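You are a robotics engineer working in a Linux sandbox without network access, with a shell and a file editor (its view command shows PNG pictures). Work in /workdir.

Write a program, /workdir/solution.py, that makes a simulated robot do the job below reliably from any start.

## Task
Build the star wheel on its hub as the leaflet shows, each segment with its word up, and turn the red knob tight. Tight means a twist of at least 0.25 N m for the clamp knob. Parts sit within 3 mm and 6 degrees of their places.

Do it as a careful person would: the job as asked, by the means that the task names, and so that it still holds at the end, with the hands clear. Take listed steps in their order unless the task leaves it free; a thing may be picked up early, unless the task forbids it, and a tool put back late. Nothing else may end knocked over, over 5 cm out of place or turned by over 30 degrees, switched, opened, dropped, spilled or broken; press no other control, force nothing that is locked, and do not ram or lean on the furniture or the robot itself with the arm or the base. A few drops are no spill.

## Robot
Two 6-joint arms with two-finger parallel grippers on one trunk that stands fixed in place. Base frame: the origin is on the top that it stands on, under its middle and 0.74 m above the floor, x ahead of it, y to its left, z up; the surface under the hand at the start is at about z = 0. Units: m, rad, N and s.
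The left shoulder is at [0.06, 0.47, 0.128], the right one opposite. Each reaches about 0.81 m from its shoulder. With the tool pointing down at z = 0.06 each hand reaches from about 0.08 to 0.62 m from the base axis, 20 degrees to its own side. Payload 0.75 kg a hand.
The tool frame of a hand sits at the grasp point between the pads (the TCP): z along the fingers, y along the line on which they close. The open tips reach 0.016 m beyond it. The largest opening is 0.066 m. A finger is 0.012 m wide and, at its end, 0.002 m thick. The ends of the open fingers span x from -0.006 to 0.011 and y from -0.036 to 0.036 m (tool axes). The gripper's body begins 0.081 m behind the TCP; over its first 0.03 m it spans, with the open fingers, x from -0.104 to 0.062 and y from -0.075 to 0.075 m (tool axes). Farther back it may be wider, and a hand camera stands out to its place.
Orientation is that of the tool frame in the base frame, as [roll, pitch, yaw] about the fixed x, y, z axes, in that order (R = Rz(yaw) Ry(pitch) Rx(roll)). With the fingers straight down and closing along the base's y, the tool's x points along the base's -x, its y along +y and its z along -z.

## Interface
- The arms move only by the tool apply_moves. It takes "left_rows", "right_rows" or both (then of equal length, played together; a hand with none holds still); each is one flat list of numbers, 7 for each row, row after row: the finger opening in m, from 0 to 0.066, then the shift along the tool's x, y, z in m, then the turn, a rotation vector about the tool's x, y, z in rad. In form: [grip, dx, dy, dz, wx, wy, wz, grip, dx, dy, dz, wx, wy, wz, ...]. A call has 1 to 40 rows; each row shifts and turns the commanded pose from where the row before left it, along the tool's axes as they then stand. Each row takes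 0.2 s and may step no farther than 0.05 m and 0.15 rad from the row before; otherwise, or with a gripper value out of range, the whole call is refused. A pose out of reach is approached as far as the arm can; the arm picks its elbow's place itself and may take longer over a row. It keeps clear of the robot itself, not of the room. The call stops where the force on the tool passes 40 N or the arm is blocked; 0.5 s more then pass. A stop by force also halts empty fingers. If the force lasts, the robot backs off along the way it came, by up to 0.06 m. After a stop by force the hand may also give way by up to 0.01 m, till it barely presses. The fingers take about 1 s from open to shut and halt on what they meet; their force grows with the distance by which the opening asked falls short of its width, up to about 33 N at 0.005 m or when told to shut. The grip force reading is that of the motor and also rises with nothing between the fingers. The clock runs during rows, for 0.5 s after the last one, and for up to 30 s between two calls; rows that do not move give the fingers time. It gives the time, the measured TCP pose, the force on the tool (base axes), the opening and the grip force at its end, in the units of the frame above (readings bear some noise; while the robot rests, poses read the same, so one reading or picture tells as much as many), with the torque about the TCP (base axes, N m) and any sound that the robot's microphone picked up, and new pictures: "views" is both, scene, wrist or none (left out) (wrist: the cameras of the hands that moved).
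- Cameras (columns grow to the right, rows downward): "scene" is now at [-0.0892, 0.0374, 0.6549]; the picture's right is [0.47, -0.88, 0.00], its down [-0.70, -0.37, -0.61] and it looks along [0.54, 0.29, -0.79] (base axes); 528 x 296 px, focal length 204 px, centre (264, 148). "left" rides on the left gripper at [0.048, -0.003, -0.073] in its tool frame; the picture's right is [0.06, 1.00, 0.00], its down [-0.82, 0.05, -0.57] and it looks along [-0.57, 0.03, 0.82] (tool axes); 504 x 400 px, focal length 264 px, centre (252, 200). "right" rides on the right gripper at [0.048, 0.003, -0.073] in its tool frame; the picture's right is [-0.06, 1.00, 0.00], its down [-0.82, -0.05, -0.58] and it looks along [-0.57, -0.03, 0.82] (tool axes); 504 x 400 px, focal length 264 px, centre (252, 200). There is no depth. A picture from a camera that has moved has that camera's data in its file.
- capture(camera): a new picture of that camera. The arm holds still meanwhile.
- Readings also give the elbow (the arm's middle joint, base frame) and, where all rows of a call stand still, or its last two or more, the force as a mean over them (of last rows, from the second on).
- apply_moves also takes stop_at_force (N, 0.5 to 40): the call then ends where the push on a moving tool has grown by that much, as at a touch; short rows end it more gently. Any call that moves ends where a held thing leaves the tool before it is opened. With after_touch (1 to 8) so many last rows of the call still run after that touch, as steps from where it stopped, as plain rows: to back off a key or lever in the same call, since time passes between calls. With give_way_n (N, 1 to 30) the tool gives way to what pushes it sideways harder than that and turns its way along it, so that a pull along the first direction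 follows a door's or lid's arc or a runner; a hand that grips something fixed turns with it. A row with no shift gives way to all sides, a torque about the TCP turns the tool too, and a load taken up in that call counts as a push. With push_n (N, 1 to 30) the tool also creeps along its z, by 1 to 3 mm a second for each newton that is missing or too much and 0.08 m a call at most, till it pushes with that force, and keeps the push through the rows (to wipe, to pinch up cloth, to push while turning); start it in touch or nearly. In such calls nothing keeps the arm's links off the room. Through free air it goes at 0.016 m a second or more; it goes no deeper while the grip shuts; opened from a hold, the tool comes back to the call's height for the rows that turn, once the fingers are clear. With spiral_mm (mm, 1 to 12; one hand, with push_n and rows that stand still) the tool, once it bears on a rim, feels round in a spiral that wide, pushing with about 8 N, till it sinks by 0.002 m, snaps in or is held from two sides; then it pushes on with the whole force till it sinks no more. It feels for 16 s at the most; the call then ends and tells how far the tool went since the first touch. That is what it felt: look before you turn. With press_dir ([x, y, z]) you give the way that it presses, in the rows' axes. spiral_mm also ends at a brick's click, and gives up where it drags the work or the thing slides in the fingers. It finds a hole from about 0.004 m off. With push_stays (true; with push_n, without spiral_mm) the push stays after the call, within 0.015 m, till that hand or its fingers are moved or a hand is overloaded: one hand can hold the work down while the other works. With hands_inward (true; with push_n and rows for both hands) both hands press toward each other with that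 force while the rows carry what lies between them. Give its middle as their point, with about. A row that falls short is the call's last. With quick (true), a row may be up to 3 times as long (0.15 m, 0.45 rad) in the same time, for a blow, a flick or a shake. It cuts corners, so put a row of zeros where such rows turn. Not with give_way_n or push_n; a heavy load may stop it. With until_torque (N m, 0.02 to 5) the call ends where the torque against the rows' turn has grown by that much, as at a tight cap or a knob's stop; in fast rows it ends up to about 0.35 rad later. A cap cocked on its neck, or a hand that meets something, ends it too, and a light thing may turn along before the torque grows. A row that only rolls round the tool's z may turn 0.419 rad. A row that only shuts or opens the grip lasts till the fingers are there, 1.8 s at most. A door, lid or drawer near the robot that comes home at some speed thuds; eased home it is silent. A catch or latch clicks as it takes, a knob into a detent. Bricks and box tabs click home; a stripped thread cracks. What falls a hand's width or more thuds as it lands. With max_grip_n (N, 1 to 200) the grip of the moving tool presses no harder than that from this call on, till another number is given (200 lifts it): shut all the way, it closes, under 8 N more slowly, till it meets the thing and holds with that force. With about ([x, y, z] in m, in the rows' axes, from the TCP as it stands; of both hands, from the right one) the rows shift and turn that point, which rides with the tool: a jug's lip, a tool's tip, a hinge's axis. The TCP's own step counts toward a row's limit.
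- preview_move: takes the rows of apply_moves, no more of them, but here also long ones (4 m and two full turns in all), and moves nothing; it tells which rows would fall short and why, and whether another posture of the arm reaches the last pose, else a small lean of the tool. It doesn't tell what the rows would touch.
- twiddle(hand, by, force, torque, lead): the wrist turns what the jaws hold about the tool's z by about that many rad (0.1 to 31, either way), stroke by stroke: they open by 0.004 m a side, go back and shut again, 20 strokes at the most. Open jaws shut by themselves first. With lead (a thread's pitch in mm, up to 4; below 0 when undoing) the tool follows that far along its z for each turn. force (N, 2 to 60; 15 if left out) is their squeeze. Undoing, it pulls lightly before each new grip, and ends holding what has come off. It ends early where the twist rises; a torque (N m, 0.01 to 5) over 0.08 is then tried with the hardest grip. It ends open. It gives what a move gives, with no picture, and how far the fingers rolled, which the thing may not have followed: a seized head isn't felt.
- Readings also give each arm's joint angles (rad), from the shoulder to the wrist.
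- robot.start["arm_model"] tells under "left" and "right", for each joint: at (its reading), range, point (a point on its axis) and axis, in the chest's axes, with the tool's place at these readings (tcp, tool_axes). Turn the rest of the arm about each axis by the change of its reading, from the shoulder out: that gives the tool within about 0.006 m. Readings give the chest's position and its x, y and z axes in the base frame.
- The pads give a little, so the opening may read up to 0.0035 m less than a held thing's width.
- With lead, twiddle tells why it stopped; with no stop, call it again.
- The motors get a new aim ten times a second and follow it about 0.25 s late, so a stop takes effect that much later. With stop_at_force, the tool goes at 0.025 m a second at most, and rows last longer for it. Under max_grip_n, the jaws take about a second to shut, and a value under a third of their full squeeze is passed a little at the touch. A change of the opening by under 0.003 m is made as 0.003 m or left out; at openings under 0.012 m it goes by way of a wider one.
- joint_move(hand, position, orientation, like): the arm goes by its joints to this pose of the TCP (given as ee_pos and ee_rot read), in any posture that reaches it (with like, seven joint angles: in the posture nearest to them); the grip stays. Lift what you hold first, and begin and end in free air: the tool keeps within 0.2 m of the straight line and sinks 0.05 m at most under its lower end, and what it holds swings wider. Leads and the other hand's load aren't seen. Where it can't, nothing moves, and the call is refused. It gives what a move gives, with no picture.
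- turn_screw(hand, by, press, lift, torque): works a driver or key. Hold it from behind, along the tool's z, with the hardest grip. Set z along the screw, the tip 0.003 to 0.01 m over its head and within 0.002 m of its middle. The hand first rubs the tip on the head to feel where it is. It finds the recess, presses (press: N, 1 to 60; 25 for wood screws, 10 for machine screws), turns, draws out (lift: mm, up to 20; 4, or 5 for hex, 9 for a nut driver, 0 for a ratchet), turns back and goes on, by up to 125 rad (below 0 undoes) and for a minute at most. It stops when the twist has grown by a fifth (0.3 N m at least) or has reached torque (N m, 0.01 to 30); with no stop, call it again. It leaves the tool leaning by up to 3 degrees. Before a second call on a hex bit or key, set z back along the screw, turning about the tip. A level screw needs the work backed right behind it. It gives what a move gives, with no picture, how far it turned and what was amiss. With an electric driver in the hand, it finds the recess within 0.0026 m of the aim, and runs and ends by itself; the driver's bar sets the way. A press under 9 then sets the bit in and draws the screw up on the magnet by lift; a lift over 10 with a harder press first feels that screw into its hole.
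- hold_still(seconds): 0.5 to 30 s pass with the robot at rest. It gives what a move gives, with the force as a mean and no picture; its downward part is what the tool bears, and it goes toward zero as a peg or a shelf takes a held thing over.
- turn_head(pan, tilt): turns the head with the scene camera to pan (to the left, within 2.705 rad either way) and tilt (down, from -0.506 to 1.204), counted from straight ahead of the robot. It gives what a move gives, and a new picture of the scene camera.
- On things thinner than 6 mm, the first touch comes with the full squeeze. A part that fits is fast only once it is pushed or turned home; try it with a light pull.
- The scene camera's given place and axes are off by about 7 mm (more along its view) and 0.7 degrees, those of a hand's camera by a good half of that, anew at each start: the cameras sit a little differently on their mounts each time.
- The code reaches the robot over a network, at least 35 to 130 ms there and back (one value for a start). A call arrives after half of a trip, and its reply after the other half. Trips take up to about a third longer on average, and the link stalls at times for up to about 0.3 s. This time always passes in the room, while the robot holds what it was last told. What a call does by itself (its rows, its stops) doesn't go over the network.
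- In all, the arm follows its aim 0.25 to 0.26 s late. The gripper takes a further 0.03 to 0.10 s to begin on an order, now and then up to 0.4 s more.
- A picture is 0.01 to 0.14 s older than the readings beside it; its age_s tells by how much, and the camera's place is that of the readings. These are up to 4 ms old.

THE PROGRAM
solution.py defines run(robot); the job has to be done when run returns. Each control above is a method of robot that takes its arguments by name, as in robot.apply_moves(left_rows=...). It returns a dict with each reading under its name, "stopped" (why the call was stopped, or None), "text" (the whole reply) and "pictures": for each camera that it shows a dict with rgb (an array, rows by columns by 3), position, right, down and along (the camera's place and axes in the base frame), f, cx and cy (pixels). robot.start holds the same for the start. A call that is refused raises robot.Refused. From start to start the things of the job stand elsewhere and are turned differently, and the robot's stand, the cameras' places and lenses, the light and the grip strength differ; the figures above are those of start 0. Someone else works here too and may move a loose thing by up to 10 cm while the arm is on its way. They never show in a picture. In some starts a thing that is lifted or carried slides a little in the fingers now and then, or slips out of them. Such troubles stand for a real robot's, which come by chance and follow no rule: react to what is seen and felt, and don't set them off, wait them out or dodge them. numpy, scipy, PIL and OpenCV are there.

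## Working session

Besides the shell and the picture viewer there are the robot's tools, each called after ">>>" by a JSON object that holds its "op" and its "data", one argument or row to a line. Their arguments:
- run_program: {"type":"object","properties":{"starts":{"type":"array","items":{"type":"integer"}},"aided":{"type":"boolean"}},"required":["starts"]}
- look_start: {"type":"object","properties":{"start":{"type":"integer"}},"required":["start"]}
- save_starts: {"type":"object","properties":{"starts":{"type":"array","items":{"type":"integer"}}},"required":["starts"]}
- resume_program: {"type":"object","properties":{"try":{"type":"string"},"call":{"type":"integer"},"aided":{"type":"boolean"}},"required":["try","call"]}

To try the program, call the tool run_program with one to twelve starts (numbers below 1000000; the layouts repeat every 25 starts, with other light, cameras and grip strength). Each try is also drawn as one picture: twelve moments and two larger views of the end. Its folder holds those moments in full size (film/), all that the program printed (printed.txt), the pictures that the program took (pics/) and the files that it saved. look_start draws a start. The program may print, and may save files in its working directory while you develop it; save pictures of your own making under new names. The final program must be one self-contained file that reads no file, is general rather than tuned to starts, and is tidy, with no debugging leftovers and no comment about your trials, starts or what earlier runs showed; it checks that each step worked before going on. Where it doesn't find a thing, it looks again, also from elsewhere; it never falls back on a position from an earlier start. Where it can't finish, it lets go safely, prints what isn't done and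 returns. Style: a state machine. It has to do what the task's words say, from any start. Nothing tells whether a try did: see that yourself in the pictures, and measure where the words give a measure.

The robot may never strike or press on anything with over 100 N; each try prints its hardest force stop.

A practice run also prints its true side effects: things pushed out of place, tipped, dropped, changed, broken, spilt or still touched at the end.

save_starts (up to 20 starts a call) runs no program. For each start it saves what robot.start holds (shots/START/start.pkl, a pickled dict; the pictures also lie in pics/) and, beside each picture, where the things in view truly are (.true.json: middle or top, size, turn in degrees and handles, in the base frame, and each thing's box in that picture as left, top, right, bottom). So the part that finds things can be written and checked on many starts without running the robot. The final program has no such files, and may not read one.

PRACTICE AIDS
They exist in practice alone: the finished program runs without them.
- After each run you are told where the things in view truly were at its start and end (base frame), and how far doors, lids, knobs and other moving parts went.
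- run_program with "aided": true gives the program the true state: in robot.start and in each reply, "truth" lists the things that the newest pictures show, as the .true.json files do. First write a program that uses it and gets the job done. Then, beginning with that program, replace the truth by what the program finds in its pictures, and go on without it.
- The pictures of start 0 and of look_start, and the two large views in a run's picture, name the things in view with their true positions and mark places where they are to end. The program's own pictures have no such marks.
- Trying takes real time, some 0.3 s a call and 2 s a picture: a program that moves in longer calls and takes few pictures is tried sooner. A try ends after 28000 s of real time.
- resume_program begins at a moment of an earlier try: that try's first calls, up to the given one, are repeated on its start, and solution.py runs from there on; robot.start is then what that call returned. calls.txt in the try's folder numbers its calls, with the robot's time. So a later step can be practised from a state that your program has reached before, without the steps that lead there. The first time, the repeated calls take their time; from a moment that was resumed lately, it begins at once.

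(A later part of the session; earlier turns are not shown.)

```bash
cd /workdir; cat src/50_arm.py src/60_bench.py src/65_scene.py
```

```text
# ---------------------------------------------------------------- moving the arm

class Trouble(Exception):
    """A step didn't go as planned."""


def read_pose(reply, side="left"):
    return pose(Rotation.from_euler("xyz", reply[side + "_ee_rot"]).as_matrix(), reply[side + "_ee_pos"])


def rows_between(poses, grip):
    return [float(x) for a, b in zip(poses, poses[1:]) for x in (grip, *to_step(inverse(a) @ b))]


class Arm:
    """The left arm.  Its joints trail their command by a dead band, so the command leads them by as much."""
    DEAD_BAND = np.array([0.0055, 0.0115, 0.007, 0.0025, 0.0025, 0.006])
    STIFFNESS = np.array([92.0, 200.0, 225.0, 50.0, 83.0, 22.0])

    def __init__(self, robot, survey):
        self.robot, self.survey, self.grip = robot, survey, OPEN
        self.bias = np.array([0, -0.008, -0.003, 0, 0, 0])
        self.read(robot.start)
        self.command = self.q.copy()

    def read(self, reply):
        self.reply, self.width, self.force = reply, reply["left_width"], np.array(reply["left_force"])
        q, T = np.delete(reply["left_joint angles"], 2), read_pose(reply)
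        F, weight = forward(q), np.repeat([6.0, 1.0], 3)
        miss = np.r_[T[:3, 3] - F[:3, 3], rot_vector(T[:3, :3] @ F[:3, :3].T)] * weight
        J = jacobian(q, F[:3, 3]) * weight[:, None]
        self.q = q + np.linalg.solve(J.T @ J + np.eye(6), J.T @ miss)

    @property
    def tool(self):
        return self.survey.tool(self.q)

    def play(self, commands, pace=1.0, **options):
        """Plays joint commands as rows.  Returns why the arm stopped short, or None."""
        steps = [self.command]
        for q in commands:
            turn = q - steps[-1]
            sizes = np.array([jacobian(p, forward(p)[:3, 3]) @ turn for p in np.linspace(steps[-1], q, 5)])
            n = int(max(length(sizes[:, :3]).max() / 0.044, length(sizes[:, 3:]).max() / 0.135, np.abs(turn).max() / 0.14) / pace) + 1
            steps += list(np.linspace(steps[-1], q, n + 1)[1:])
        for first in range(0, len(steps) - 1, 40):
            chunk = steps[first:first + 41]
            self.read(self.robot.apply_moves(left_rows=rows_between([forward(q) for q in chunk], self.grip), **options))
            self.command = chunk[-1]
            stop = self.reply["stopped"] or ("out of reach" if "out of reach" in self.reply["text"] else None)
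            if stop:
                self.command = self.q.copy()
                return stop
        return None

    def follow(self, path, pace=1.0, bearing=0.0, **options):
        """Takes the joints along a path, the fingertips bearing down with so many newtons."""
        commands, last, lead = [], self.q, np.clip(self.command - self.q - self.bias, -self.DEAD_BAND, self.DEAD_BAND)
        for q in path:
            lead = np.clip(lead + 5 * (q - last), -self.DEAD_BAND, self.DEAD_BAND)
            commands.append(q + self.bias + lead + bearing * self.per_newton(q, PINCH))
            last = q
        stop = self.play(commands, pace, **options)
        if not stop and not bearing:
            self.bias = np.clip(self.bias + 0.6 * (last - self.q), -0.035, 0.035)
        return stop

    def nudge(self, change, **options):
        """Moves the joints a little, first taking up the dead band of those that turn round."""
        way = np.sign(change) * np.clip(np.abs(change) / 0.001, 0, 1)
        slack = np.maximum(0.7 * self.DEAD_BAND - np.sign(change) * (self.command - self.q - self.bias), 0)
        return self.play([self.command + change + way * slack], **options)

    def miss(self, target, point):
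        """The shift of a point of the tool, and the turn, that are lacking to a true pose."""
        T = self.tool
        return np.r_[apply(target, point) - apply(T, point), rot_vector(target[:3, :3] @ T[:3, :3].T)]

    def correction(self, miss, point):
        """Joint changes that make up for a miss, sparing the joints with much friction."""
        weight = 1 / np.array([0.0002, 0.0002, 0.0006, 0.006, 0.006, 0.003])
        J = jacobian(self.q, apply(forward(self.q), point)) * weight[:, None]
        against = np.linalg.solve(J, miss * weight) * (self.command - self.q - self.bias) < 0
        cost = np.where(against, self.DEAD_BAND / 0.004, 0.3) / 0.004
        return np.linalg.solve(J.T @ J + np.diag(cost ** 2), J.T @ (miss * weight))

    def settle(self, target, point=PINCH, within=0.0006, tries=8):
        for _ in range(tries):
            miss = self.miss(target, point)
            if length(miss / (1, 1, 2, 25, 25, 15)) < within:
                return True
            if self.nudge(self.correction(miss, point)):
                raise Trouble("the hand met something")
        return False

    def per_newton(self, q, point):
        """How far the command has to lead the joints for each newton with which a point presses down."""
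        return -jacobian(q, apply(forward(q), point))[2] / self.STIFFNESS

    def press(self, force, point):
        """Bears straight down on what the fingers touch."""
        per_newton = self.per_newton(self.q, point)
        command, lacking = self.q + self.bias, 0.8 * force
        for _ in range(4):
            command = command + per_newton * lacking
            if self.play([(self.command + command) / 2, command]):
                raise Trouble("pressing down was stopped")
            lacking = np.clip(force - self.force[2], -8, 8)
            if abs(lacking) < 3.5:
                break

    def relax(self):
        self.play([self.q + self.bias])

    def roll(self, angle, **options):
        """Turns the hand about its own axis, clockwise as seen from behind."""
        return self.play([self.command - np.eye(6)[5] * angle], **options)

    def twist(self):
        """The torque that resists a clockwise roll, as a mean of a few readings."""
        torques = []
        for _ in range(3):
            torques.append(-read_pose(self.reply)[:3, 2] @ self.reply["left_ft_torque"])
            self.play([self.command])
        return np.mean(torques)

    def set_grip(self, opening, **options):
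        self.grip = opening
        self.play([self.command], **options)

    def look(self):
        view = View(self.robot.capture(camera="left")["pictures"]["left"])
        view.joints, view.camera = self.q, self.tool @ self.survey.mount()
        self.mask_fingers(view)
        return view

    def mask_fingers(self, view):
        corners = np.array([(0.0086, 0, 0.016), (-0.0005, 0, 0.016), (-0.0243, 0.0062, -0.0535),
                            (0.0212, 0.0195, -0.0372)]) + (0, self.width / 2, 0)
        for side in (1, -1):
            front, back, heel, ridge = view.project(apply(inverse(self.survey.mount()), corners * (1, side, 1)))
            outline = [front, back, heel + 0.2 * (heel - back), heel + (side * 600, 80), ridge + (side * 600, -10), ridge]
            outline = [np.round(outline).astype(np.int32)]
            cv2.fillPoly(view.free, outline, 0)
            cv2.polylines(view.free, outline, True, 0, 7)


# ---------------------------------------------------------------- what is on the bench

NEEDED = {"hub": 1, "green": 3, "spacer": 3, "white": 3, "knob": 1}
SPOT_HEIGHT = {"hub": 0.025, "green": 0.01, "spacer": 0.018, "white": 0.01, "knob": 0.03}


def slot_pose(slot, z):
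    return flat(0, 0, slot * 2 * PI / 3, z)


class Thing:
    """A loose thing.  It is measured once the hand camera has fitted it at its present place.
    While it stands upright on the table, the survey keeps that place; otherwise askew is its pose."""

    def __init__(self, kind, index):
        self.kind, self.index, self.askew, self.measured, self.fetched, self.tried = kind, index, None, False, False, []

    def cost(self, grip):
        """Grips like those that have failed on it cost more."""
        return grip.cost + 0.4 * sum(np.abs(grip.tool - other.tool).max() < 0.05 for other in self.tried)


class Bench:
    """The loose things, and the parts that sit on the hub."""

    def __init__(self, survey):
        self.survey, self.things, self.seated = survey, [], []

    def of_kind(self, kind):
        return [thing for thing in self.things if thing.kind == kind]

    def upright(self, kind):
        return [thing for thing in self.of_kind(kind) if thing.askew is None]

    @property
    def hub(self):
        return next(iter(self.of_kind("hub")), None)

    def count_seated(self, kind):
        return sum(part == kind for part, _ in self.seated)

    def count_missing(self, kind):
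        return NEEDED[kind] - self.count_seated(kind) - len(self.of_kind(kind))

    def next_kind(self):
        """The kind of part that the leaflet asks for now; None once the knob is on."""
        return next((kind for kind in SEAT if self.count_seated(kind) < NEEDED[kind]), None)

    def free_slots(self, kind):
        """A slot is a turn about the hub's axis, in thirds."""
        return [slot for slot in (np.arange(6) / 2 if kind == "knob" else range(3)) if (kind, slot) not in self.seated]

    def place(self, thing):
        return self.survey.places[thing.index] if thing.askew is None else thing.askew

    def set_place(self, thing, T):
        """Takes note of a pose that may or may not be upright on the table."""
        if thing.kind == "spacer" and T[2, 2] < 0:
            T = flipped(thing.kind, T)
        upright = T[2, 2] > np.cos(0.06) and (middle(thing.kind, T) - MIDDLE[thing.kind])[2] < 0.003
        thing.askew, thing.measured = None if upright else T, True
        if upright:
            self.renew(thing, flat(*T[:2, 3], heading(T[:, 0])))

    def slot_of(self, thing):
        """The free slot of the hub whose pins or thread a thing is on, if any."""
        T = inverse(self.place(self.hub)) @ self.place(thing)
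        if thing.kind != self.next_kind() or T[2, 2] < 0.96 or not 0.015 < T[2, 3] < ENTRY[thing.kind]:
            return None
        return next((slot for slot in self.free_slots(thing.kind)
                     if length((middle(thing.kind, T) - middle(thing.kind, slot_pose(slot, 0)))[:2]) < 0.004), None)

    def centre(self, thing):
        return middle(thing.kind, self.place(thing))

    def add(self, kind, T):
        self.things.append(Thing(kind, self.survey.add_place(T)))
        return self.things[-1]

    def add_spot(self, kind, xy):
        return self.add(kind, flat(*(xy - MIDDLE[kind][:2]), 0))

    def is_double(self, thing):
        return any(other is not thing and other.measured and length(self.centre(other) - self.centre(thing)) < 0.015
                   for other in self.things)

    def renew(self, thing, T=None):
        """Starts a new place for a thing that may have moved."""
        thing.index = self.survey.add_place(self.place(thing) if T is None else T)

    def members_of(self, kind):
        """The bodies that make up a thing.  The knob turns, so it is left out of the hub's."""
        parts = [(part, slot_pose(slot, SEAT[part])) for part, slot in self.seated if kind == "hub" and part != "knob"]
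        return [(kind, IDENTITY)] + parts

    def members(self, thing):
        return self.members_of(thing.kind)

    def bodies(self, skip=None):
        found = [(kind, self.place(thing) @ T) for thing in self.things if thing is not skip for kind, T in self.members(thing)]
        return found if skip is self.hub and skip else found + self.knob_bodies()

    def in_the_way(self, thing):
        """What the fingers have to keep clear of to take a thing."""
        return self.bodies(thing) + [(kind, self.place(thing) @ T) for kind, T in self.members(thing)[1:]] + self.knob_bodies()

    def knob_bodies(self):
        """A knob on the hub may be anywhere on its thread, so it is taken to be at both ends."""
        ends = ((0, SEAT["knob"]), (0.25, KNOB_START)) if self.hub and self.count_seated("knob") else ()
        return [("knob", self.place(self.hub) @ slot_pose(slot, z)) for slot, z in ends]

    def visible_share(self, view, members, T, others):
        """How much of some bodies, at the world pose T, a view shows."""
        to_camera = inverse(view.camera)
        shown = view.visible_edges(members, to_camera @ T, [(kind, to_camera @ B) for kind, B in others])[0]
        return len(shown) / max(len(view.visible_edges(members, to_camera @ T, framed=False)[0]), 1)

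    def observe(self, view, thing, extra=(), least=0.3):
        """Measures a thing in a hand picture.  True: done.  False: it isn't there.  None: the picture can't tell."""
        view.camera = self.survey.tool(view.joints) @ self.survey.mount()
        members, others = self.members(thing), self.bodies(thing) + list(extra)
        if length(self.centre(thing) - view.camera[:3, 3]) > 0.36:
            return None
        if self.visible_share(view, members, self.place(thing), others) < (least if thing.measured else 0.7):
            return None
        others = [(kind, inverse(view.camera) @ B) for kind, B in others + self.knob_bodies() * (thing is self.hub)]
        found = self.find_upright(view, thing, others) if thing.askew is None else self.refit_askew(view, thing, others)
        if found and thing.kind in SEGMENTS:
            T = inverse(view.camera) @ self.place(thing)
            if shows_word(view, thing.kind, T, others) is bool(inverse(T)[2, 3] < 0):
                self.set_place(thing, flipped(thing.kind, self.place(thing)))
        return found

    def find_upright(self, view, thing, others):
        first = self.refit(view, thing, others, 30) if thing.measured else False
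        if first is not False:
            return first
        old = thing.index
        self.renew(thing, self.hunt(view, thing))
        found = self.refit(view, thing, others, 60)
        if found:
            thing.measured = True
        else:
            thing.index = old
        return found if found or not thing.measured else False

    def refit_askew(self, view, thing, others):
        fit = view.fit(self.members(thing), inverse(view.camera) @ thing.askew, loose_spread(thing.kind, 0.002, 0.03), others, 7)
        print("    askew", thing.kind, fit.hits, fit.count, to_step(inverse(thing.askew) @ view.camera @ fit.T))
        found = fit.verdict(30, 0.58)
        if found:
            self.set_place(thing, view.camera @ fit.T)
        return found

    def hunt(self, view, thing):
        """The best match near a thing's place, at any turn."""
        members, centre, offset = self.members(thing), self.centre(thing), np.array(MIDDLE[thing.kind]) * (-1, -1, 0)
        period = 2 * PI if len(members) > 1 else PERIOD[thing.kind]
        found = view.sweep(members, [flat(*centre[:2], yaw) @ pose(p=offset) for yaw in np.arange(0, period, PI / 30)],
                           0.036, 0.003)[1]
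        turns = [found @ pose(p=-offset) @ flat(0, 0, a) @ pose(p=offset) for a in np.linspace(-0.08, 0.08, 7)]
        return view.sweep(members, turns, 0.004, 0.001)[1]

    def height_on_hub(self, view, kind, slots):
        """How high a picture shows a part on the hub's pins or thread, and its slot; None if it shows none."""
        hub = inverse(view.camera) @ self.place(self.hub)
        others = [(part, hub @ T) for part, T in self.members(self.hub)]
        best = (0, None)
        for z, slot in itertools.product(np.arange(SEAT[kind], ENTRY[kind] + 0.002, 0.003), slots):
            guess = hub @ slot_pose(slot, z)
            fit = view.fit([(kind, IDENTITY)], guess, spread((0.0008, 0.0008, 0.002), 0.02), others, 4)
            found = middle(kind, inverse(hub) @ fit.T)
            if fit.share > max(best[0], 0.68) and fit.hits > 25 and length((found - middle(kind, slot_pose(slot, z)))[:2]) < 0.002:
                best = (fit.share + 0.05, (found[2] - MIDDLE[kind][2], slot))
        return best[1]

    def refit(self, view, thing, others, hits):
        guess, doubt = self.survey.predict(view.joints, thing.index)
        known = np.minimum(np.sqrt(np.diag(doubt)), [0.004] * 3 + [0.05] * 3) / np.sqrt(np.diag(doubt))
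        loose = doubt * np.outer(known, known) + spread((0.002, 0.002, 0.0005), (0.003, 0.003, 0.04))
        fit = view.fit(self.members(thing), guess, loose, others, 7)
        if not fit.verdict(hits):
            return fit.verdict(hits)
        miss = to_step(inverse(guess) @ fit.measured)
        if miss @ np.linalg.solve(np.eye(6) + fit.information @ doubt, fit.information) @ miss > 30:
            found = view.camera @ fit.T
            self.renew(thing, flat(*found[:2, 3], heading(found[:, 0])))
        self.survey.add_sighting(view.joints, thing.index, fit)
        self.survey.solve()
        return True


# ---------------------------------------------------------------- the scene camera

class Scene:
    """The head's camera: it shows the furniture, and roughly where things are."""
    CUBE = np.array(list(itertools.product((-1, 1), repeat=3)))

    def __init__(self, arm, bench, room):
        self.arm, self.bench, self.room, self.fix = arm, bench, room, IDENTITY

    def look(self):
        view = View(self.arm.robot.capture(camera="scene")["pictures"]["scene"])
        view.camera = self.fix @ view.camera
        (T, places, _), corner = chain(self.arm.q), arm_corner(self.arm.q)
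        for a, b, radius in ((SHOULDER * (1, 1, 0.3), SHOULDER, 0.05), (SHOULDER, corner, 0.022), (corner, places[2], 0.033),
                             (places[2], places[3], 0.033)):
            view.cover(np.vstack([a + radius * self.CUBE, b + radius * self.CUBE]), 2)
        view.cover(apply(T, np.vstack([HAND_BALLS[:, :3], finger_points(OPEN)])), 10)
        return view

    def find_furniture(self, view):
        plan = Plan(view, 0.0)
        self.room.wall = plan.wall()
        self.room.leaflet = plan.leaflet(self.room.wall)

    def align(self, view):
        """Corrects the camera's given pose by the things that the hand has measured."""
        guess = inverse(view.camera)
        about_camera, about_waist = adjoint(view.camera), adjoint(pose(p=SHOULDER))[:, 5]
        doubt = about_camera @ spread(0.008, 0.012) @ about_camera.T + 0.025 ** 2 * np.outer(about_waist, about_waist)
        fit = view.fit(self.bench.bodies(), guess, doubt, reach=7)
        if fit.share > 0.6:
            self.fix, view.camera = inverse(fit.T) @ guess @ self.fix, inverse(fit.T)
            self.find_furniture(view)
            self.room.doubt = 0.006

    def vanished(self):
        """The things at whose places the bare mat shows."""
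        view = self.look()
        plan, eye = Plan(view, 0.0), view.camera[:3, 3]
        rays = [self.bench.centre(thing) - eye for thing in self.bench.things]
        cells = [length(plan.xy - (eye - ray * eye[2] / ray[2])[:2]) < 0.012 for ray in rays]
        return [thing for thing, near in zip(self.bench.things, cells) if plan.mat[near].sum() > 0.8 * near.sum()]

    def strange_places(self, carried):
        """Points of the table at which the picture shows neither the mat nor a measured thing."""
        view, bench = self.look(), self.bench
        for kind, T in [(kind, bench.place(thing) @ T) for thing in bench.things if thing.measured
                        for kind, T in bench.members(thing)] + carried:
            view.cover(apply(T, body_points(kind)), 3)
        plan = Plan(view, 0.0)
        return plan.xy[plan.opened(plan.valid & ~plan.mat, 5) > 0]

    def on_table(self, xy):
        points = np.dstack([xy, np.zeros(xy.shape[:2])])
        ahead = self.room.leaflet is None or apply(inverse(self.room.leaflet), points)[..., 0] < -0.003
        return ahead & (apply(inverse(self.room.wall), points)[..., 1] < 0) & (xy[..., 0] > -0.02) \
            & (length(xy - SHOULDER[:2]) > 0.115) & (length(xy) > 0.07)

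    def spots(self, view, kinds, suspects):
        """Places where a picture shows an unknown thing of one of these kinds, the likeliest first.
        Places where one is suspected rank among them."""
        for kind, T in self.bench.bodies():
            view.cover(apply(T, body_points(kind)), 2)
        found = [(0.3, kind, xy) for kind, xy in suspects]
        for kind in kinds:
            parts = {part for part, _ in self.bench.seated if kind == "hub"}
            height = max([SPOT_HEIGHT[kind]] + [min(SEAT[part], 0.05) + 0.01 for part in parts])
            for score, xy in Plan(view, height).spots(kind, parts | {kind}, self.on_table):
                found.append((score - 2.5 * max(length(xy - SHOULDER[:2]) - 0.5, 0) - 0.5 * (xy[1] < -0.1), kind, xy))
        return [(kind, xy) for _, kind, xy in sorted(found, key=lambda spot: -spot[0])]
```

```bash
cd /workdir; cat src/68_grips.py src/70_hand.py
```

```text
# ---------------------------------------------------------------- ways to grip

TOOTH_RADIUS = 0.0608
TOOTH = {"green": (0.033, 0.05), "white": (0.05, OPEN)}
WING = {"green": 0.016, "white": 0.024}


class Grip:
    """A way to take a thing: the tool's pose and its way out in the thing's frame, and the jaws' opening
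    on the thing and before."""

    def __init__(self, tool, width, opening, cost, away=UP):
        self.tool, self.width, self.opening, self.cost, self.away = tool, width, opening, cost, away

    def on(self, T, back=0.0):
        """The tool's pose on a thing that has the pose T, or so far back from there."""
        return T @ pose(p=back * self.away) @ self.tool


def body_distance(kind, points):
    return min(solid.distance(points).min() for solid in SOLIDS[kind])


def wing_middle(kind, side, z):
    return rot_z(side * PI / 3) @ (TOOTH_RADIUS, -side * (0.001 + WING[kind] / 2), z)


def grips(kind, for_fitting):
    """The grips on an upright thing, the best first.  Those for fitting leave room for the rest of the wheel."""
    if kind == "spacer":
        pinches = [((0.0325, 0, 0.018), a, 0.027, 0.042, 0) for a in (PI / 2, -PI / 2)]
    elif kind == "knob":
        pinches = [(np.r_[polar(-PINCH[0], a), 0.023], a, 0.038, 0.056, 0) for a in (np.arange(6) + 0.5) * PI / 3]
    elif kind == "hub":
        pinches = [((0, 0, z), a, width, 0.028, cost) for a in np.arange(12) * PI / 6
                   for z, width, cost in ((0.058, 0.016, 0), (0.08, 0.01, 0.8))]
    else:
        pinches = [((TOOTH_RADIUS, 0, z), a, *TOOTH[kind], cost + 0.3 * (a == 0))
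                   for a in (PI, 0) for z, cost in ((0.004, 0), (0.007, 0.5))[:1 if for_fitting else 2]]
        pinches += [(wing_middle(kind, side, z), side * PI / 3 + a, WING[kind], WING[kind] + 0.016, cost)
                    for side in (1, -1) for a in (0, PI) for z, cost in ((0.004, 0.3), (0.007, 0.7)) if not for_fitting]
    pitches = (0, 10, -10, 20, -20) + (() if for_fitting else (30, -30, 40, -40, 50, -50))
    found = []
    for (point, yaw, width, opening, cost), pitch, roll in itertools.product(pinches, np.radians(pitches), (0, 0.1, -0.1, 0.2, -0.2)):
        tool = hand_pose(point, yaw, pitch, roll)
        tool = moved(tool, dz=max(0.0035 - apply(tool, finger_points(opening))[:, 2].min(), 0))
        top = THREAD_TOP if kind == "hub" else SOLIDS[kind][-1].z1
        bite = top - max(apply(tool, PINCH + (0, side * width / 2, 0))[2] for side in (1, -1))
        tool = moved(tool, *(tool[:2, 2] * min(bite, 0.007) * (kind in SEGMENTS)))
        if body_distance(kind, apply(tool, finger_points(opening))) > 0.0025 and bite > 0.0035:
            found.append(Grip(tool, width, opening, cost + abs(pitch) + 4 * abs(roll)))
    return sorted(found, key=lambda grip: grip.cost)


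def drags(kind):
    """Ways to set both fingertips on a flat part, to slide it over the mat.  They have no width."""
    found = []
    for yaw, pitch in itertools.product(np.arange(16) * PI / 8, np.radians((0, 20, -20, 35, -35, 50, -50))):
        tool = hand_pose((0.045, 0, SOLIDS[kind][0].z1 + 0.0045 * abs(np.sin(pitch))), yaw, pitch)
        found.append(Grip(tool, None, 0.02, 0.4 + 0.3 * abs(pitch)))
    return found


def opposite_faces(kind):
    """Where the fingers can close on a thing: the point between them, their line, width, opening and cost."""
    x, y, z = np.eye(3)
    around = [rot_z(a) @ x for a in np.arange(18) * PI / 18]
    if kind == "spacer":
        return [((0.0325, 0, 0.014), x, 0.027, 0.044, 0), ((0.0342, 0, 0.014), y, 0.0608, OPEN, 0.1), ((0.033, 0, 0.014), z, 0.028, 0.046, 0)]
    if kind == "knob":
        return [((0, 0, height), line, width, OPEN, cost) for line in around for height, width, cost in ((0.0285, 0.04, 0), (0.0024, 0.0578, 0.2))]
    if kind == "hub":
        return [((0, 0, 0.06), line, 0.016, 0.03, 0) for line in around]
    half = SOLIDS[kind][0].z1 / 2
    return [((TOOTH_RADIUS, 0, half), y, *TOOTH[kind], 0)] \
        + [(wing_middle(kind, side, half), rot_z(side * PI / 3) @ y, WING[kind], WING[kind] + 0.016, 0.3) for side in (1, -1)] \
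        + [((*xy, half), z, 2 * half, 0.03, 0.2) for xy in ((0.058, 0), (0.024, 0), (0.034, 0.04), (0.034, -0.04))]


def disorder(kind, T):
    """How far a thing is from upright.  A part counts as farther if its long side isn't level."""
    tilt = np.arccos(np.clip(abs(T[2, 2]) if kind == "spacer" else T[2, 2], -1, 1))
    return tilt + 0.6 * abs(T[2, 1]) * (kind not in ("knob", "hub"))


def above_table(tool, opening):
    return (apply(tool, HAND_BALLS[:, :3])[:, 2] - HAND_BALLS[:, 3]).min() > 0.008 and apply(tool, finger_points(opening))[:, 2].min() > 0.0015


def over(kind, load, tool, xy):
    """Shifts the tool so that the part it holds touches the table, with its middle over a point."""
    return moved(tool, *(xy - middle(kind, tool @ load)[:2]), -heights_of(kind, tool @ load).min())


def leans(kind, load, opening):
    """The leans of the tool in which it can set a part down, and how far each leaves that from upright."""
    tools = [(pitch, over(kind, load, hand_pose((0, 0, 0), 0, pitch), np.zeros(2))) for pitch in np.radians(np.arange(-70, 71, 5))]
    return sorted((disorder(kind, tool @ load), pitch) for pitch, tool in tools if above_table(tool, opening))


def askew_grips(kind, T):
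    """The grips on a thing in any pose.  Those cost least in which it can be set down most nearly upright."""
    up, found = T[2, :3], []
    for (contact, y, width, opening, cost), sign in itertools.product(opposite_faces(kind), (1, -1)):
        y, slope = sign * y, abs(y @ up)
        if slope > (0.15 if kind == "knob" else 0.62):
            continue
        away = (up - (y @ up) * y) / np.sqrt(1 - slope ** 2)
        for pitch in np.radians(np.arange(-60, 61, 10)):
            R = np.column_stack([np.cross(away, y), y, -away]) @ rot_y(pitch)
            for depth in (0.008, 0.004, 0.0):
                tool = pose(R, contact - R @ (PINCH - (0, 0, depth)))
                way_in = apply(tool, finger_points(opening, FINE_FINGER_POINTS)) + np.arange(0, 0.05, 0.004)[:, None, None] * away
                squeeze = body_distance(kind, apply(tool, finger_points(width, FINE_FINGER_POINTS)))
                if above_table(T @ tool, opening) and -0.003 < squeeze < 0.002 and body_distance(kind, way_in) > 0.002:
                    left = min(leans(kind, inverse(tool), opening), default=(PI, 0))[0]
                    found.append(Grip(tool, width - 2 * squeeze, opening, cost + left + 0.3 * abs(pitch) + slope + 30 * (0.008 - depth), away))
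                    break
    return sorted(found, key=lambda grip: grip.cost)

# ---------------------------------------------------------------- going places, looking and holding

class Hand:
    """The left hand in the room, with what it holds.  Looking for a fallen part, it stays above headroom."""
    AIMS = ((0, -0.47, 0.0), (0, -0.3, 0.05), (0.5, -0.47, 0.15), (-0.5, -0.47, 0.15), (0, 0.1, 0.2), (0, 0.4, 0.3))

    def __init__(self, arm, bench, room):
        self.arm, self.bench, self.room, self.survey = arm, bench, room, arm.survey
        self.kind = self.load = self.grip = None
        self.headroom = 0.0

    def holds(self):
        return self.kind is not None and self.arm.grip == 0 and abs(self.arm.width - self.grip.width) < 0.007

    def take(self, kind, grip):
        self.arm.set_grip(0.0)
        if abs(self.arm.width - grip.width) > 0.005:
            raise Trouble("the fingers didn't close on the part")
        self.kind, self.grip, self.load = kind, grip, inverse(grip.tool)
        if kind == "spacer" and self.load[2, 2] > 0:
            self.load = flipped(kind, self.load)

    def release(self, opening):
        self.kind = None
        self.arm.set_grip(opening)

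    def put_down_here(self):
        """Lowers what the hand still holds till it touches, and lets go."""
        if self.holds():
            self.shift(moved(self.arm.tool, dz=-heights_of(self.kind, self.arm.tool @ self.load).min()), 0.004, stop_at_force=10)
        self.release(min(OPEN, self.arm.width + 0.012))

    def check_load(self, view):
        if not self.holds():
            raise Trouble("the part is no longer in the hand")
        if self.kind != "hub" and not self.measure_load(view):
            print("    load not seen")

    def carried(self, T):
        return [] if self.kind is None else [(self.kind, T @ self.load)]

    def gap(self, q, bodies=None, opening=None, floor=True, loaded=True):
        bodies = self.bench.bodies() if bodies is None else bodies
        load = apply(self.load, body_points(self.kind)) if self.kind and loaded else None
        return self.room.clearance(q + self.survey.joint_errors(q), opening or self.arm.width, bodies, load, floor)

    def fits(self, T, margin, **options):
        q = self.survey.joints(T)
        return q is not None and self.gap(q, **options) > margin

    def straight(self, start, goal, step=0.015):
        """Joint angles along a straight move of the tool; None if some are out of reach."""
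        turn, shift = rot_vector(start[:3, :3].T @ goal[:3, :3]), goal[:3, 3] - start[:3, 3]
        n = int(max(length(shift) / step, length(turn) / 0.1)) + 1
        path = [self.survey.joints(pose(start[:3, :3] @ rot_matrix(t * turn), start[:3, 3] + t * shift))
                for t in np.arange(1, n + 1) / n]
        return None if any(q is None for q in path) else path

    def shift(self, goal, step=0.015, **options):
        """A straight move.  Returns why it stopped short, or None."""
        path = self.straight(self.arm.tool, goal, step)
        if path is None:
            raise Trouble("a place is out of reach")
        return self.arm.follow(path, **options)

    def detours(self, q):
        """Ways out into the open from the joint angles q."""
        T = self.survey.tool(q)
        lifted = [self.survey.joints(moved(T, dz=dz)) for dz in (0.1, 0.05, 0.02) if T[2, 3] + dz < 0.25]
        lifted = [p for p in lifted if p is not None][:2]
        home = np.array([np.clip(q[0], 0.3, 0.9), -0.15, 1.75, 0, 1.55, q[5]])
        return [[q], [q, home], [q] + lifted[:1] + [home]] + [[q, p] for p in lifted]

    def tip_height(self, q):
        return apply(self.survey.tool(q), PINCH)[2]

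    def route(self, goal):
        """A way that keeps clear of what is known, and that doesn't dip down on what may have been moved."""
        start, bodies = self.arm.q, self.bench.bodies()
        ends = [min(0.02, self.gap(q, bodies) - 0.003) for q in (start, goal)]
        lowest = min(self.tip_height(start), self.tip_height(goal), max(SAFE_HEIGHT, self.headroom)) - 0.01
        routes = [np.array(a + b[::-1]) for a in self.detours(start) for b in self.detours(goal) if ends[1] > -0.003]
        for route in sorted(routes, key=lambda r: length(np.diff(r, axis=0) * (2, 2, 2, 1, 1, 0.5)).sum()):
            steps = np.vstack([line(a, b, int(np.abs((b - a) * (2, 2, 2, 1, 1, 0.7)).max() / 0.06) + 1)
                               for a, b in zip(route, route[1:])])
            near = [np.abs(steps - q).max(1) for q in (start, goal)]
            margins = np.minimum(0.02, np.minimum(ends[0] + 0.03 * near[0], ends[1] + 0.03 * near[1]))
            if all(self.tip_height(q) > lowest and self.gap(q, bodies) > margin for q, margin in zip(steps[1:], margins[1:])):
                return list(route[1:])
        return None

    def rise(self, height):
        """Goes straight up to a height of the fingertips, or as far toward it as the arm reaches."""
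        for share in (1, 0.7, 0.45, 0.25):
            goal = moved(self.arm.tool, dz=share * (height - apply(self.arm.tool, PINCH)[2]))
            if goal[2, 3] > self.arm.tool[2, 3] and self.straight(self.arm.tool, goal):
                return self.shift(goal, 0.012)
        return None

    def go(self, T):
        self.travel(self.survey.joints(T))

    def travel(self, goal):
        route = None if goal is None else self.route(goal)
        if route is None:
            raise Trouble("no free way to a place")
        stop = self.arm.follow(route, 0.7 if self.kind else 1.0)
        if stop:
            raise Trouble(f"a move ended early: {stop}")

    def viewpoint(self, thing, like, aims, also):
        """A tool pose, turned much like the given one, from which the hand camera sees a thing well, and also some
        bodies that are given in its frame.  If its place is known only roughly, it leaves room round it."""
        view, mount, bench = View(self.arm.robot.start["pictures"]["left"]), self.survey.mount(), self.bench
        self.arm.mask_fingers(view)
        T, others, members = bench.place(thing), bench.bodies(thing), bench.members(thing)
        kind, place = next((body for body in also if body[0] == "knob"), members[0])
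        target, nearest = middle(kind, T @ place), 0.11 + 0.055 * (not thing.measured) + EXTENT[kind]
        choices = sorted(itertools.product((0, 0.4, -0.4, 0.9, -0.9, 1.6, -1.6, 2.4, -2.4), (0, 0.25, -0.25, 0.5, -0.5, -0.8),
                                           (0, 0.035, 0.07, 0.11), aims),
                         key=lambda c: 0.5 * abs(c[0]) + abs(c[1]) + 4 * c[2] + c[3][2])
        best = (np.inf, None)
        for turn, pitch, farther, (u, v, cost) in choices:
            cost += 0.5 * abs(turn) + abs(pitch) + 4 * farther
            if cost > best[0] - 0.1:
                break
            R = rot_z(turn) @ like[:3, :3] @ rot_y(pitch)
            sight = mount[:3, :3] @ (u, v, 1) / length((u, v, 1))
            tool = pose(R, target - R @ (mount[:3, 3] + sight * (nearest + farther)))
            if apply(tool, PINCH)[2] > self.headroom and self.fits(tool, 0.022):
                view.camera = tool @ mount
                cost += sum(3 * (1 - bench.visible_share(view, group, T, others + self.carried(tool))) for group in (members, also) if group)
                best = min(best, (cost, tool), key=lambda choice: choice[0])
        if best[1] is None:
            raise Trouble("no place to look from")
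        return best[1]

    def look_at(self, thing, like, aims=AIMS, also=()):
        """Goes to look at a thing, and measures it.  Returns whether it was found, and the picture."""
        self.go(self.viewpoint(thing, like, aims, list(also)))
        view = self.arm.look()
        return self.bench.observe(view, thing, self.carried(self.arm.tool)), view

    def measure_load(self, view):
        """Measures how the held part sits between the fingers.  Returns whether it was seen there."""
        mount, members = self.survey.mount(), [(self.kind, IDENTITY)]
        pinch = pose(p=PINCH)
        doubt = adjoint(inverse(self.load) @ pinch)
        doubt = doubt @ spread((0.002, 0.001, 0.002), (0.04, 0.06, 0.03)) @ doubt.T
        slips = [(0, 0, 0)] + list(itertools.product((0, 0.005, -0.005), (0, 0.005), (0, 0.15, -0.15, 0.3, -0.3, 0.5, -0.5)))[1:]
        best = None
        for dx, dz, pitch in slips:
            guess = inverse(mount) @ pinch @ pose(rot_y(pitch), (dx, 0, dz)) @ inverse(pinch) @ self.load
            fit = view.fit(members, guess, doubt)
            if best is None or fit.hits * fit.share > best.hits * best.share:
                best = fit
            if best.share > 0.85:
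                break
        if best.share < 0.6:
            return False
        self.load = mount @ best.T
        return True
```

```bash
cd /workdir; cat src/75_planner.py src/78_fitting.py
```

```text
# ---------------------------------------------------------------- choosing grips and places

RELEASE = {"green": SEAT["green"] + 0.001, "spacer": SEAT["spacer"] + 0.012, "white": SEAT["white"] + 0.001, "knob": KNOB_START}
SLACK = {"green": 0.014, "spacer": 0.008, "white": 0.014, "knob": 0.014}
HOVER = 0.025

# A thing to take and its grip; with a place, it is put down there first.
Move = collections.namedtuple("Move", "cost thing grip place")
NO_MOVE = Move(np.inf, None, None, None)


class Planner:
    """Finds grips that the arm can take at both ends of a carry, and places to put a thing in between."""
    MARGIN, DETOUR = 0.004, 0.6

    def __init__(self, hand):
        self.hand, self.bench, self.room = hand, hand.bench, hand.room
        self.fitting = {kind: grips(kind, True) for kind in SEAT}
        self.fetching = {kind: grips(kind, False) for kind in NEEDED}
        self.dragging = {kind: drags(kind) if kind in SEGMENTS else [] for kind in NEEDED}

    def can_take(self, T, grip, bodies, margin=MARGIN, wider=0.0):
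        return all(self.hand.fits(grip.on(T, back), margin, bodies=bodies, opening=grip.opening + wider, floor=False, loaded=False)
                   for back in (0, 0.05, 0.025))

    def can_seat(self, kind, hub, slot, tool, turns=(0,)):
        """Whether a part can go into a slot, with the tool at the given pose in the part's frame."""
        wheel = [(part, hub @ T) for part, T in self.bench.members_of("hub")]
        opening = self.fitting[kind][0].width + SLACK[kind]
        return all(self.hand.fits(hub @ slot_pose(slot, z) @ flat(0, 0, turn) @ tool, self.MARGIN, bodies=[], opening=opening, loaded=False)
                   for z in (RELEASE[kind], ENTRY[kind] + HOVER) for turn in turns) \
            and self.hand.fits(hub @ slot_pose(slot, RELEASE[kind]) @ tool, -0.002, bodies=wheel, opening=opening, loaded=False)

    def seatings(self, kind, hub, slots):
        """The pairs of grip and slot that the arm can serve, the best grips first."""
        return ((grip, slot) for grip in self.fitting[kind] for slot in slots
                if self.can_seat(kind, hub, slot, grip.tool, (0.1, -0.1)))

    def can_screw(self, hub):
        tools = (hand_pose(hub[:3, 3] + (0, 0, 0.085), heading(hub[:3, 3] - SHOULDER) + a) for a in np.linspace(-2.4, 2.4, 7))
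        return all(self.hand.fits(tool, self.MARGIN, bodies=[], opening=0.052, loaded=False) for tool in tools)

    def hub_serves(self, hub):
        """Whether the rest of the job can be done with the hub at this pose."""
        for kind in SEAT:
            slots = self.bench.free_slots(kind)
            for group in [slots] if kind == "knob" else [[slot] for slot in slots]:
                if self.bench.count_seated(kind) < NEEDED[kind] and not any(self.seatings(kind, hub, group)):
                    return False
        return self.can_screw(hub)

    def fitting_plan(self, kind):
        """The best way to take a loose part straight onto the hub."""
        hub, best = self.bench.place(self.bench.hub), NO_MOVE
        for grip, _ in self.seatings(kind, hub, self.bench.free_slots(kind)):
            if grip.cost > best.cost:
                break
            for thing in self.bench.upright(kind):
                if thing.cost(grip) < best.cost and self.can_take(self.bench.place(thing), grip, self.bench.in_the_way(thing)):
                    best = Move(thing.cost(grip), thing, grip, None)
        return best

    def slot_for_load(self):
        kind, hub, tool = self.hand.kind, self.bench.place(self.bench.hub), inverse(self.hand.load)
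        slots = [slot for slot in self.bench.free_slots(kind) if self.can_seat(kind, hub, slot, tool)]
        rolls = [abs(self.hand.survey.joints(hub @ slot_pose(slot, RELEASE[kind]) @ tool)[5] - self.hand.arm.q[5]) for slot in slots]
        return slots[int(np.argmin(rolls))] if slots else None

    def free_places(self, kind, near, bodies, turning=True):
        """Flat poses with room round them, those closest to a pose first."""
        offset, points = np.array(MIDDLE[kind]) * (-1, -1, 0), body_points(kind) + (0, 0, 0.001)
        start, yaw = middle(kind, near), heading(near[:, 0])
        if kind == "hub":
            points = np.vstack([points] + [at_height(polar(WHEEL_RADIUS, line(0, 2 * PI, 24)), z) for z in (0.022, 0.05)])
            shifts = itertools.product(np.arange(-10, 11) * 0.015, np.arange(-10, 11) * 0.015, (0, 0.25, -0.25, 0.45, -0.45))
        else:
            shifts = itertools.product(np.arange(-20, 21) * 0.02, np.arange(-20, 21) * 0.02, np.arange(-8, 9) * PI / 8 if turning else [0])
        shifts = np.array(list(shifts))
        xy = start[:2] + shifts[:, :2]
        reach = length(xy - SHOULDER[:2])
        usable = (reach > 0.19) & (reach < 0.52) & (xy[:, 0] > 0.1) & (xy[:, 1] > min(0.02, start[1]))
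        usable[usable] = self.room.distance(at_height(xy[usable], 0.008), bodies) > 0.025
        cost = length(shifts[:, :2]) + 0.04 * np.abs(shifts[:, 2])
        for k in np.flatnonzero(usable)[np.argsort(cost[usable])]:
            T = flat(*xy[k], yaw + shifts[k, 2]) @ pose(p=offset)
            if self.room.distance(apply(T, points), bodies).min() > 0.012:
                yield T

    def good_places(self, kind, near, bodies, turning=True):
        """Free places from which the job can go on well."""
        if kind == "hub":
            return (T for T in self.free_places(kind, near, bodies) if self.hub_serves(T))
        easy = list(dict.fromkeys(grip for grip, _ in itertools.islice(
            self.seatings(kind, self.bench.place(self.bench.hub), self.bench.free_slots(kind)), 8)))[:3]
        return (T for T in self.free_places(kind, near, bodies, turning)
                if any(all(self.can_take(T @ flat(0, dy, 0), grip, bodies, wider=0.006) for dy in (0.004, -0.004))
                       for grip in easy))

    def can_slide(self, kind, start, goal, bodies):
        points = apply(start, body_points(kind) + (0, 0, 0.001))
        least = min(0.004, self.room.distance(points, bodies).min() - 0.001)
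        return all(self.room.distance(points + t * (goal - start)[:3, 3], bodies).min() > least for t in np.linspace(0, 1, 12))

    def fetching_plan(self, thing, lifting):
        """The best way to bring a thing to a better place, by lifting or by dragging it."""
        kind, T, bodies = thing.kind, self.bench.place(thing), self.bench.bodies(thing)
        choices = sorted((self.fetching if lifting else self.dragging)[kind], key=thing.cost)
        usable = list(itertools.islice((grip for grip in choices if self.can_take(T, grip, self.bench.in_the_way(thing))), 6))
        places = (goal for goal in self.good_places(kind, T, bodies, lifting) if lifting or self.can_slide(kind, T, goal, bodies))
        for place in itertools.islice(places, 60 if usable else 0):
            for grip in usable:
                if grip.cost < usable[0].cost + 0.25 and self.can_take(place, grip, bodies):
                    return Move(thing.cost(grip) + self.DETOUR * (1 + thing.fetched), thing, grip, place)
        return NO_MOVE

    def righting_plan(self, thing):
        """The best way to pick up a thing that lies askew."""
        T, bodies = thing.askew, self.bench.bodies(thing)
        grip = next((grip for grip in sorted(askew_grips(thing.kind, T), key=thing.cost) if self.can_take(T, grip, bodies, 0.003)), None)
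        near = flat(*self.bench.centre(thing)[:2], heading(T[:, 1]) - PI / 2) @ pose(p=np.array(MIDDLE[thing.kind]) * (-1, -1, 0))
        return NO_MOVE if grip is None else Move(thing.cost(grip), thing, grip, near)

    def next_move(self, kind):
        bench = self.bench
        for thing in sorted((thing for thing in bench.things if thing.askew is not None), key=lambda thing: -bench.centre(thing)[2]):
            move = self.righting_plan(thing)
            if move.thing or thing is bench.hub:
                return move
        move = NO_MOVE if self.hub_serves(bench.place(bench.hub)) else self.fetching_plan(bench.hub, True)
        if move.cost < 3:
            return move
        move = self.fitting_plan(kind)
        others = [self.fetching_plan(thing, lifting) for thing in bench.upright(kind) for lifting in (True, False)
                  if move.cost > self.DETOUR + 0.05]
        return min([move] + others, key=lambda move: move.cost)

    def upright_set_downs(self, near):
        """The held thing's and the tool's poses for setting it down upright: at good places, then at any."""
        hand, bodies = self.hand, self.bench.bodies()
        holds = [Grip(tool, None, hand.grip.opening, 0) for tool in (inverse(hand.load), hand.grip.tool)
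                 if above_table(moved(tool, dz=0.003), hand.grip.opening) and abs(tool[2, 1]) < 0.25]
        if holds:
            good = itertools.islice(self.good_places(hand.kind, near, bodies), 150) if self.bench.hub or hand.kind == "hub" else ()
            places = itertools.chain(good, itertools.islice(self.free_places(hand.kind, near, bodies), 1000))
            yield from ((T, hold.on(T)) for T in places for hold in holds if self.can_take(T, hold, bodies))

    def leaning_set_downs(self, near):
        """The same for setting it down as upright as may be, with room for it to topple.  The hand leans
        sideways to the arm, where it can also lean the other way to take the thing again."""
        hand, bodies = self.hand, self.bench.bodies()
        spots = np.array([SHOULDER[:2] + polar(r, a) for r in np.arange(0.24, 0.47, 0.02) for a in np.arange(-1.4, 0.2, 0.05)])
        room = self.room.distance(at_height(spots, 0.008), bodies)
        merit = np.minimum(room, EXTENT[hand.kind] + 0.04) - 0.05 * length(spots - near[:2, 3])
        spots = [spots[k] for k in np.argsort(-merit) if room[k] > 0.04 and spots[k, 1] > 0.02][:60]
        for (_, pitch), turn, xy in itertools.product(leans(hand.kind, hand.load, OPEN), (PI / 2, -PI / 2, 1.0, -1.0, 2.1, -2.1), spots):
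            tool = over(hand.kind, hand.load, hand_pose((0, 0, 0), heading(xy - SHOULDER[:2]) + turn, pitch), xy)
            if self.can_take(IDENTITY, Grip(tool, None, OPEN, 0), bodies, 0.007) \
                    and self.room.distance(apply(tool @ hand.load, body_points(hand.kind)), bodies).min() > 0.015:
                yield tool @ hand.load, tool

    def place_for_load(self, near, strange):
        """Where to put down what the hand holds, away from some strange points, and the tool's pose there."""
        kind = self.hand.kind
        for T, tool in itertools.chain(self.upright_set_downs(near), self.leaning_set_downs(near)):
            points = apply(T, body_points(kind))[:, :2]
            close = strange[length(strange - middle(kind, T)[:2]) < EXTENT[kind] + 0.01]
            if not len(close) or length(close[:, None] - points).min() > 0.01:
                return T, tool
        raise Trouble("no place to put the part down")


# ---------------------------------------------------------------- work on the hub

KNOB_TURNS = np.arange(6) / 12
THREAD_PITCH, HOLD_DOWN = 0.0015, 25.0


class Fitting:
    """Puts the held part onto the hub's pins or thread."""
    OFFSETS = 0.0014 * np.array([(0, 0), (0, 0), (1, 0), (-1, 0), (0, 1), (0, -1)])
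    PRESS_AT = {"green": 0.056, "spacer": 0.034, "white": 0.04}

    def __init__(self, hand, slot):
        self.hand, self.arm, self.bench, self.kind, self.slot = hand, hand.arm, hand.bench, hand.kind, slot

    def part(self, z):
        return self.bench.place(self.bench.hub) @ slot_pose(self.slot, z)

    def tool(self, z, offset=(0, 0)):
        return self.part(z) @ flat(*offset, 0) @ inverse(self.hand.load)

    def point(self):
        """The middle of the part's holes at its underside, in the tool's frame."""
        return apply(self.hand.load, np.array([0.0 if self.kind == "knob" else HOLES[0][0], 0, 0]))

    def height(self):
        return apply(self.arm.tool, self.point())[2]

    def is_near(self):
        miss = self.arm.miss(self.tool(ENTRY[self.kind] + 0.006), self.point())
        return length(miss[:3]) < 0.012 and length(miss[3:]) < 0.15

    def enter(self, offset):
        """Lowers the holes over the pins in small steps.  Returns whether they went on."""
        arm, point, entry = self.arm, self.point(), ENTRY[self.kind]
        arm.settle(self.tool(entry + 0.003, offset), point)
        for _ in range(25):
            if arm.nudge(arm.correction(arm.miss(self.tool(self.height() - 0.0013, offset), point), point)):
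                raise Trouble("lowering the part was stopped")
            if self.height() < max(entry - 0.009, RELEASE[self.kind]) or arm.force[2] > 8:
                break
        print("    enter", round(self.height(), 4), arm.force)
        self.hand.check_load(arm.look())
        print("    then", round(self.height(), 4))
        return self.height() < entry - 0.0045

    def slide_down(self):
        goal, jams = RELEASE[self.kind], 0
        while self.height() > goal + 0.002 and jams < 3:
            start = self.height()
            if self.hand.shift(self.tool(max(goal, start - 0.018)), 0.004, stop_at_force=14) or self.height() > start - 0.001:
                jams += 1
                print("    jam", self.height(), self.arm.force)
                self.hand.check_load(self.arm.look())
                self.arm.settle(self.tool(self.height() + 0.001), self.point(), tries=3)

    def press_home(self, kind, z):
        """Pushes a part that hangs on the pins at the height z down with the shut fingers."""
        hand, thickness = self.hand, SOLIDS[kind][0].z1
        spot = apply(self.part(thickness), np.array([self.PRESS_AT[kind], 0, 0]))
        tools = (hand_pose(spot, heading(self.part(0)[:, 0]) + turn) for turn in (0, PI, PI / 2, -PI / 2))
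        tool = next((T for T in tools if all(hand.fits(moved(T, dz=dz), 0.0, bodies=[], opening=0.002) for dz in (SEAT[kind], 0.11))), None)
        if tool is None:
            raise Trouble("the part can't be pressed down")
        self.arm.grip = 0.0
        hand.go(moved(tool, dz=max(z + 0.02, 0.11)))
        hand.shift(moved(tool, dz=z + 0.004), 0.008, stop_at_force=12)
        hand.shift(moved(tool, dz=SEAT[kind] - 0.002), 0.004, stop_at_force=15)
        hand.rise(SAFE_HEIGHT)


class KnobTurner:
    """Turns the knob by rolling the wrist, and bears down meanwhile so that the hub doesn't turn along."""
    OPENING, TIP_HEIGHT, LOBE, AXIS = 0.052, 0.0071, PI / 3, np.array([0, 0, PINCH[2]])

    def __init__(self, hand, height, slot):
        self.hand, self.arm, self.height = hand, hand.arm, height
        hub = hand.bench.place(hand.bench.hub)
        self.xy, self.yaw = hub[:2, 3], heading((hub @ slot_pose(slot, 0))[:, 0]) + self.LOBE / 2

    def start_pose(self):
        """The tool's pose on the knob's flats that leaves the longest stroke."""
        tools = [pose(rot_z(self.yaw + k * self.LOBE) @ DOWN, (*self.xy, self.height + self.TIP_HEIGHT + PINCH[2])) for k in range(6)]
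        rolls = [(self.hand.survey.joints(T), T) for T in tools]
        rolls = [(q[5], T) for q, T in rolls if q is not None and q[5] < 2.8]
        if not rolls:
            raise Trouble("the knob is out of reach")
        return max(rolls, key=lambda roll: roll[0])[1]

    def approach(self):
        self.arm.grip = self.OPENING
        self.hand.go(moved(self.start_pose(), dz=0.05))
        self.arm.settle(moved(self.start_pose(), dz=0.035), self.AXIS, within=0.001)
        if self.hand.shift(moved(self.start_pose(), dz=0.004), 0.006, stop_at_force=15):
            raise Trouble("the fingers met the knob on their way down")

    def let_go(self):
        if self.arm.grip == 0:
            self.arm.relax()
            self.yaw = heading(self.arm.tool[:, 0])
            self.arm.set_grip(self.OPENING)

    def grasp(self):
        arm = self.arm
        self.let_go()
        tool = self.start_pose()
        path = [self.hand.survey.joints(moved(T, dz=0.004)) for T in (arm.tool, tool)]
        if any(q is None for q in path) or arm.follow(path):
            raise Trouble("the hand can't turn back")
        arm.settle(tool, self.AXIS, within=0.0008)
        arm.set_grip(0.0)
        if not 0.033 < arm.width < 0.045:
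            raise Trouble("the fingers didn't find the knob")
        arm.press(HOLD_DOWN, self.AXIS)

    def stroke(self):
        """Returns whether the twist stopped it."""
        start = self.arm.q[5]
        stop = self.arm.roll(start + 2.8, until_torque=0.25)
        self.height = max(SEAT["knob"], self.height - THREAD_PITCH * (start - self.arm.q[5]) / (2 * PI))
        if stop and "torque" not in stop:
            raise Trouble(f"turning the knob was stopped: {stop}")
        return bool(stop)
```

```bash
cd /workdir; ls runs | tail -5; ls runs/022*; cat tools/common.py tools/tr.sh; ls runs/022*/*2* | head -30
```

```text
021_start14
021_start15
021_start8
022_start2
022_start3
runs/022_start2:
calls.txt
fails.pkl
film
film.png
finds.pkl
log.pkl
pics
printed.txt
solution.py
state.pkl
trace.txt

runs/022_start3:
calls.txt
fails.pkl
film
film.png
finds.pkl
log.pkl
pics
printed.txt
solution.py
state.pkl
trace.txt
import glob,pickle,json,sys,time,os
def _load(parts):
    for f in sorted(glob.glob('/workdir/src/*.py')):
        if int(os.path.basename(f)[:2])<=parts: exec(compile(open(f).read(),f,'exec'),globals())
_load(int(os.environ.get('UPTO',89)))
np.set_printoptions(precision=4,suppress=True,linewidth=200)
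def kind_of(n):
    for k,v in(('green star','green'),('white star','white'),('spacer','spacer'),('wheel hub','hub'),('clamp','knob')):
        if k in n: return v
def truepose(t):
    k=kind_of(t['name']);y=np.radians(t['yaw']-(0 if k=='knob' else 90));off={'green':.0411,'white':.0411,'spacer':.0306}.get(k,0)
    return flat(t['centre'][0]-off*np.cos(y),t['centre'][1]-off*np.sin(y),y,t['foot_top_z'][0])
def readT(r): return pose(Rotation.from_euler('xyz',r['left_ee_rot']).as_matrix(),r['left_ee_pos'])
def loadlog(run): return pickle.load(open(sorted(glob.glob(f'/workdir/runs/{run}*'))[0]+'/log.pkl','rb'))
def big(v,z=2): return cv2.resize(v.rgb.astype(np.uint8),None,fx=z,fy=z,interpolation=cv2.INTER_CUBIC)
def dots(o,uv,z=2,col=(255,0,255)):
    for p in uv: cv2.circle(o,tuple(np.round(((p+.5)*z-.5)*8).astype(int)),8,col,-1,cv2.LINE_AA,3)
def tile(ims,n,f='/workdir/view/a.png'):
    h=max(i.shape[0] for i in ims);w=max(i.shape[1] for i in ims)
    ims=[np.pad(i,((0,h-i.shape[0]),(0,w-i.shape[1]),(0,0))) for i in ims]
    while len(ims)%n: ims.append(ims[0]*0)
    cv2.imwrite(f,np.vstack([np.hstack(ims[r*n:r*n+n]) for r in range(len(ims)//n)])[...,::-1])
#!/bin/sh
# brief trace
grep -v -E "^    (word|enter|then|seen \(|stroke|askew|observe failed)|REACH|VERIFY|INSERT $|RECOVER|dropped on purpose" /workdir/runs/$1/trace.txt | sed -e 's/np.float64//g' -e 's/cpu=0\.. //' | cut -c1-${2:-130}ls: cannot access 'runs/022*/*2*': No such file or directory
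```

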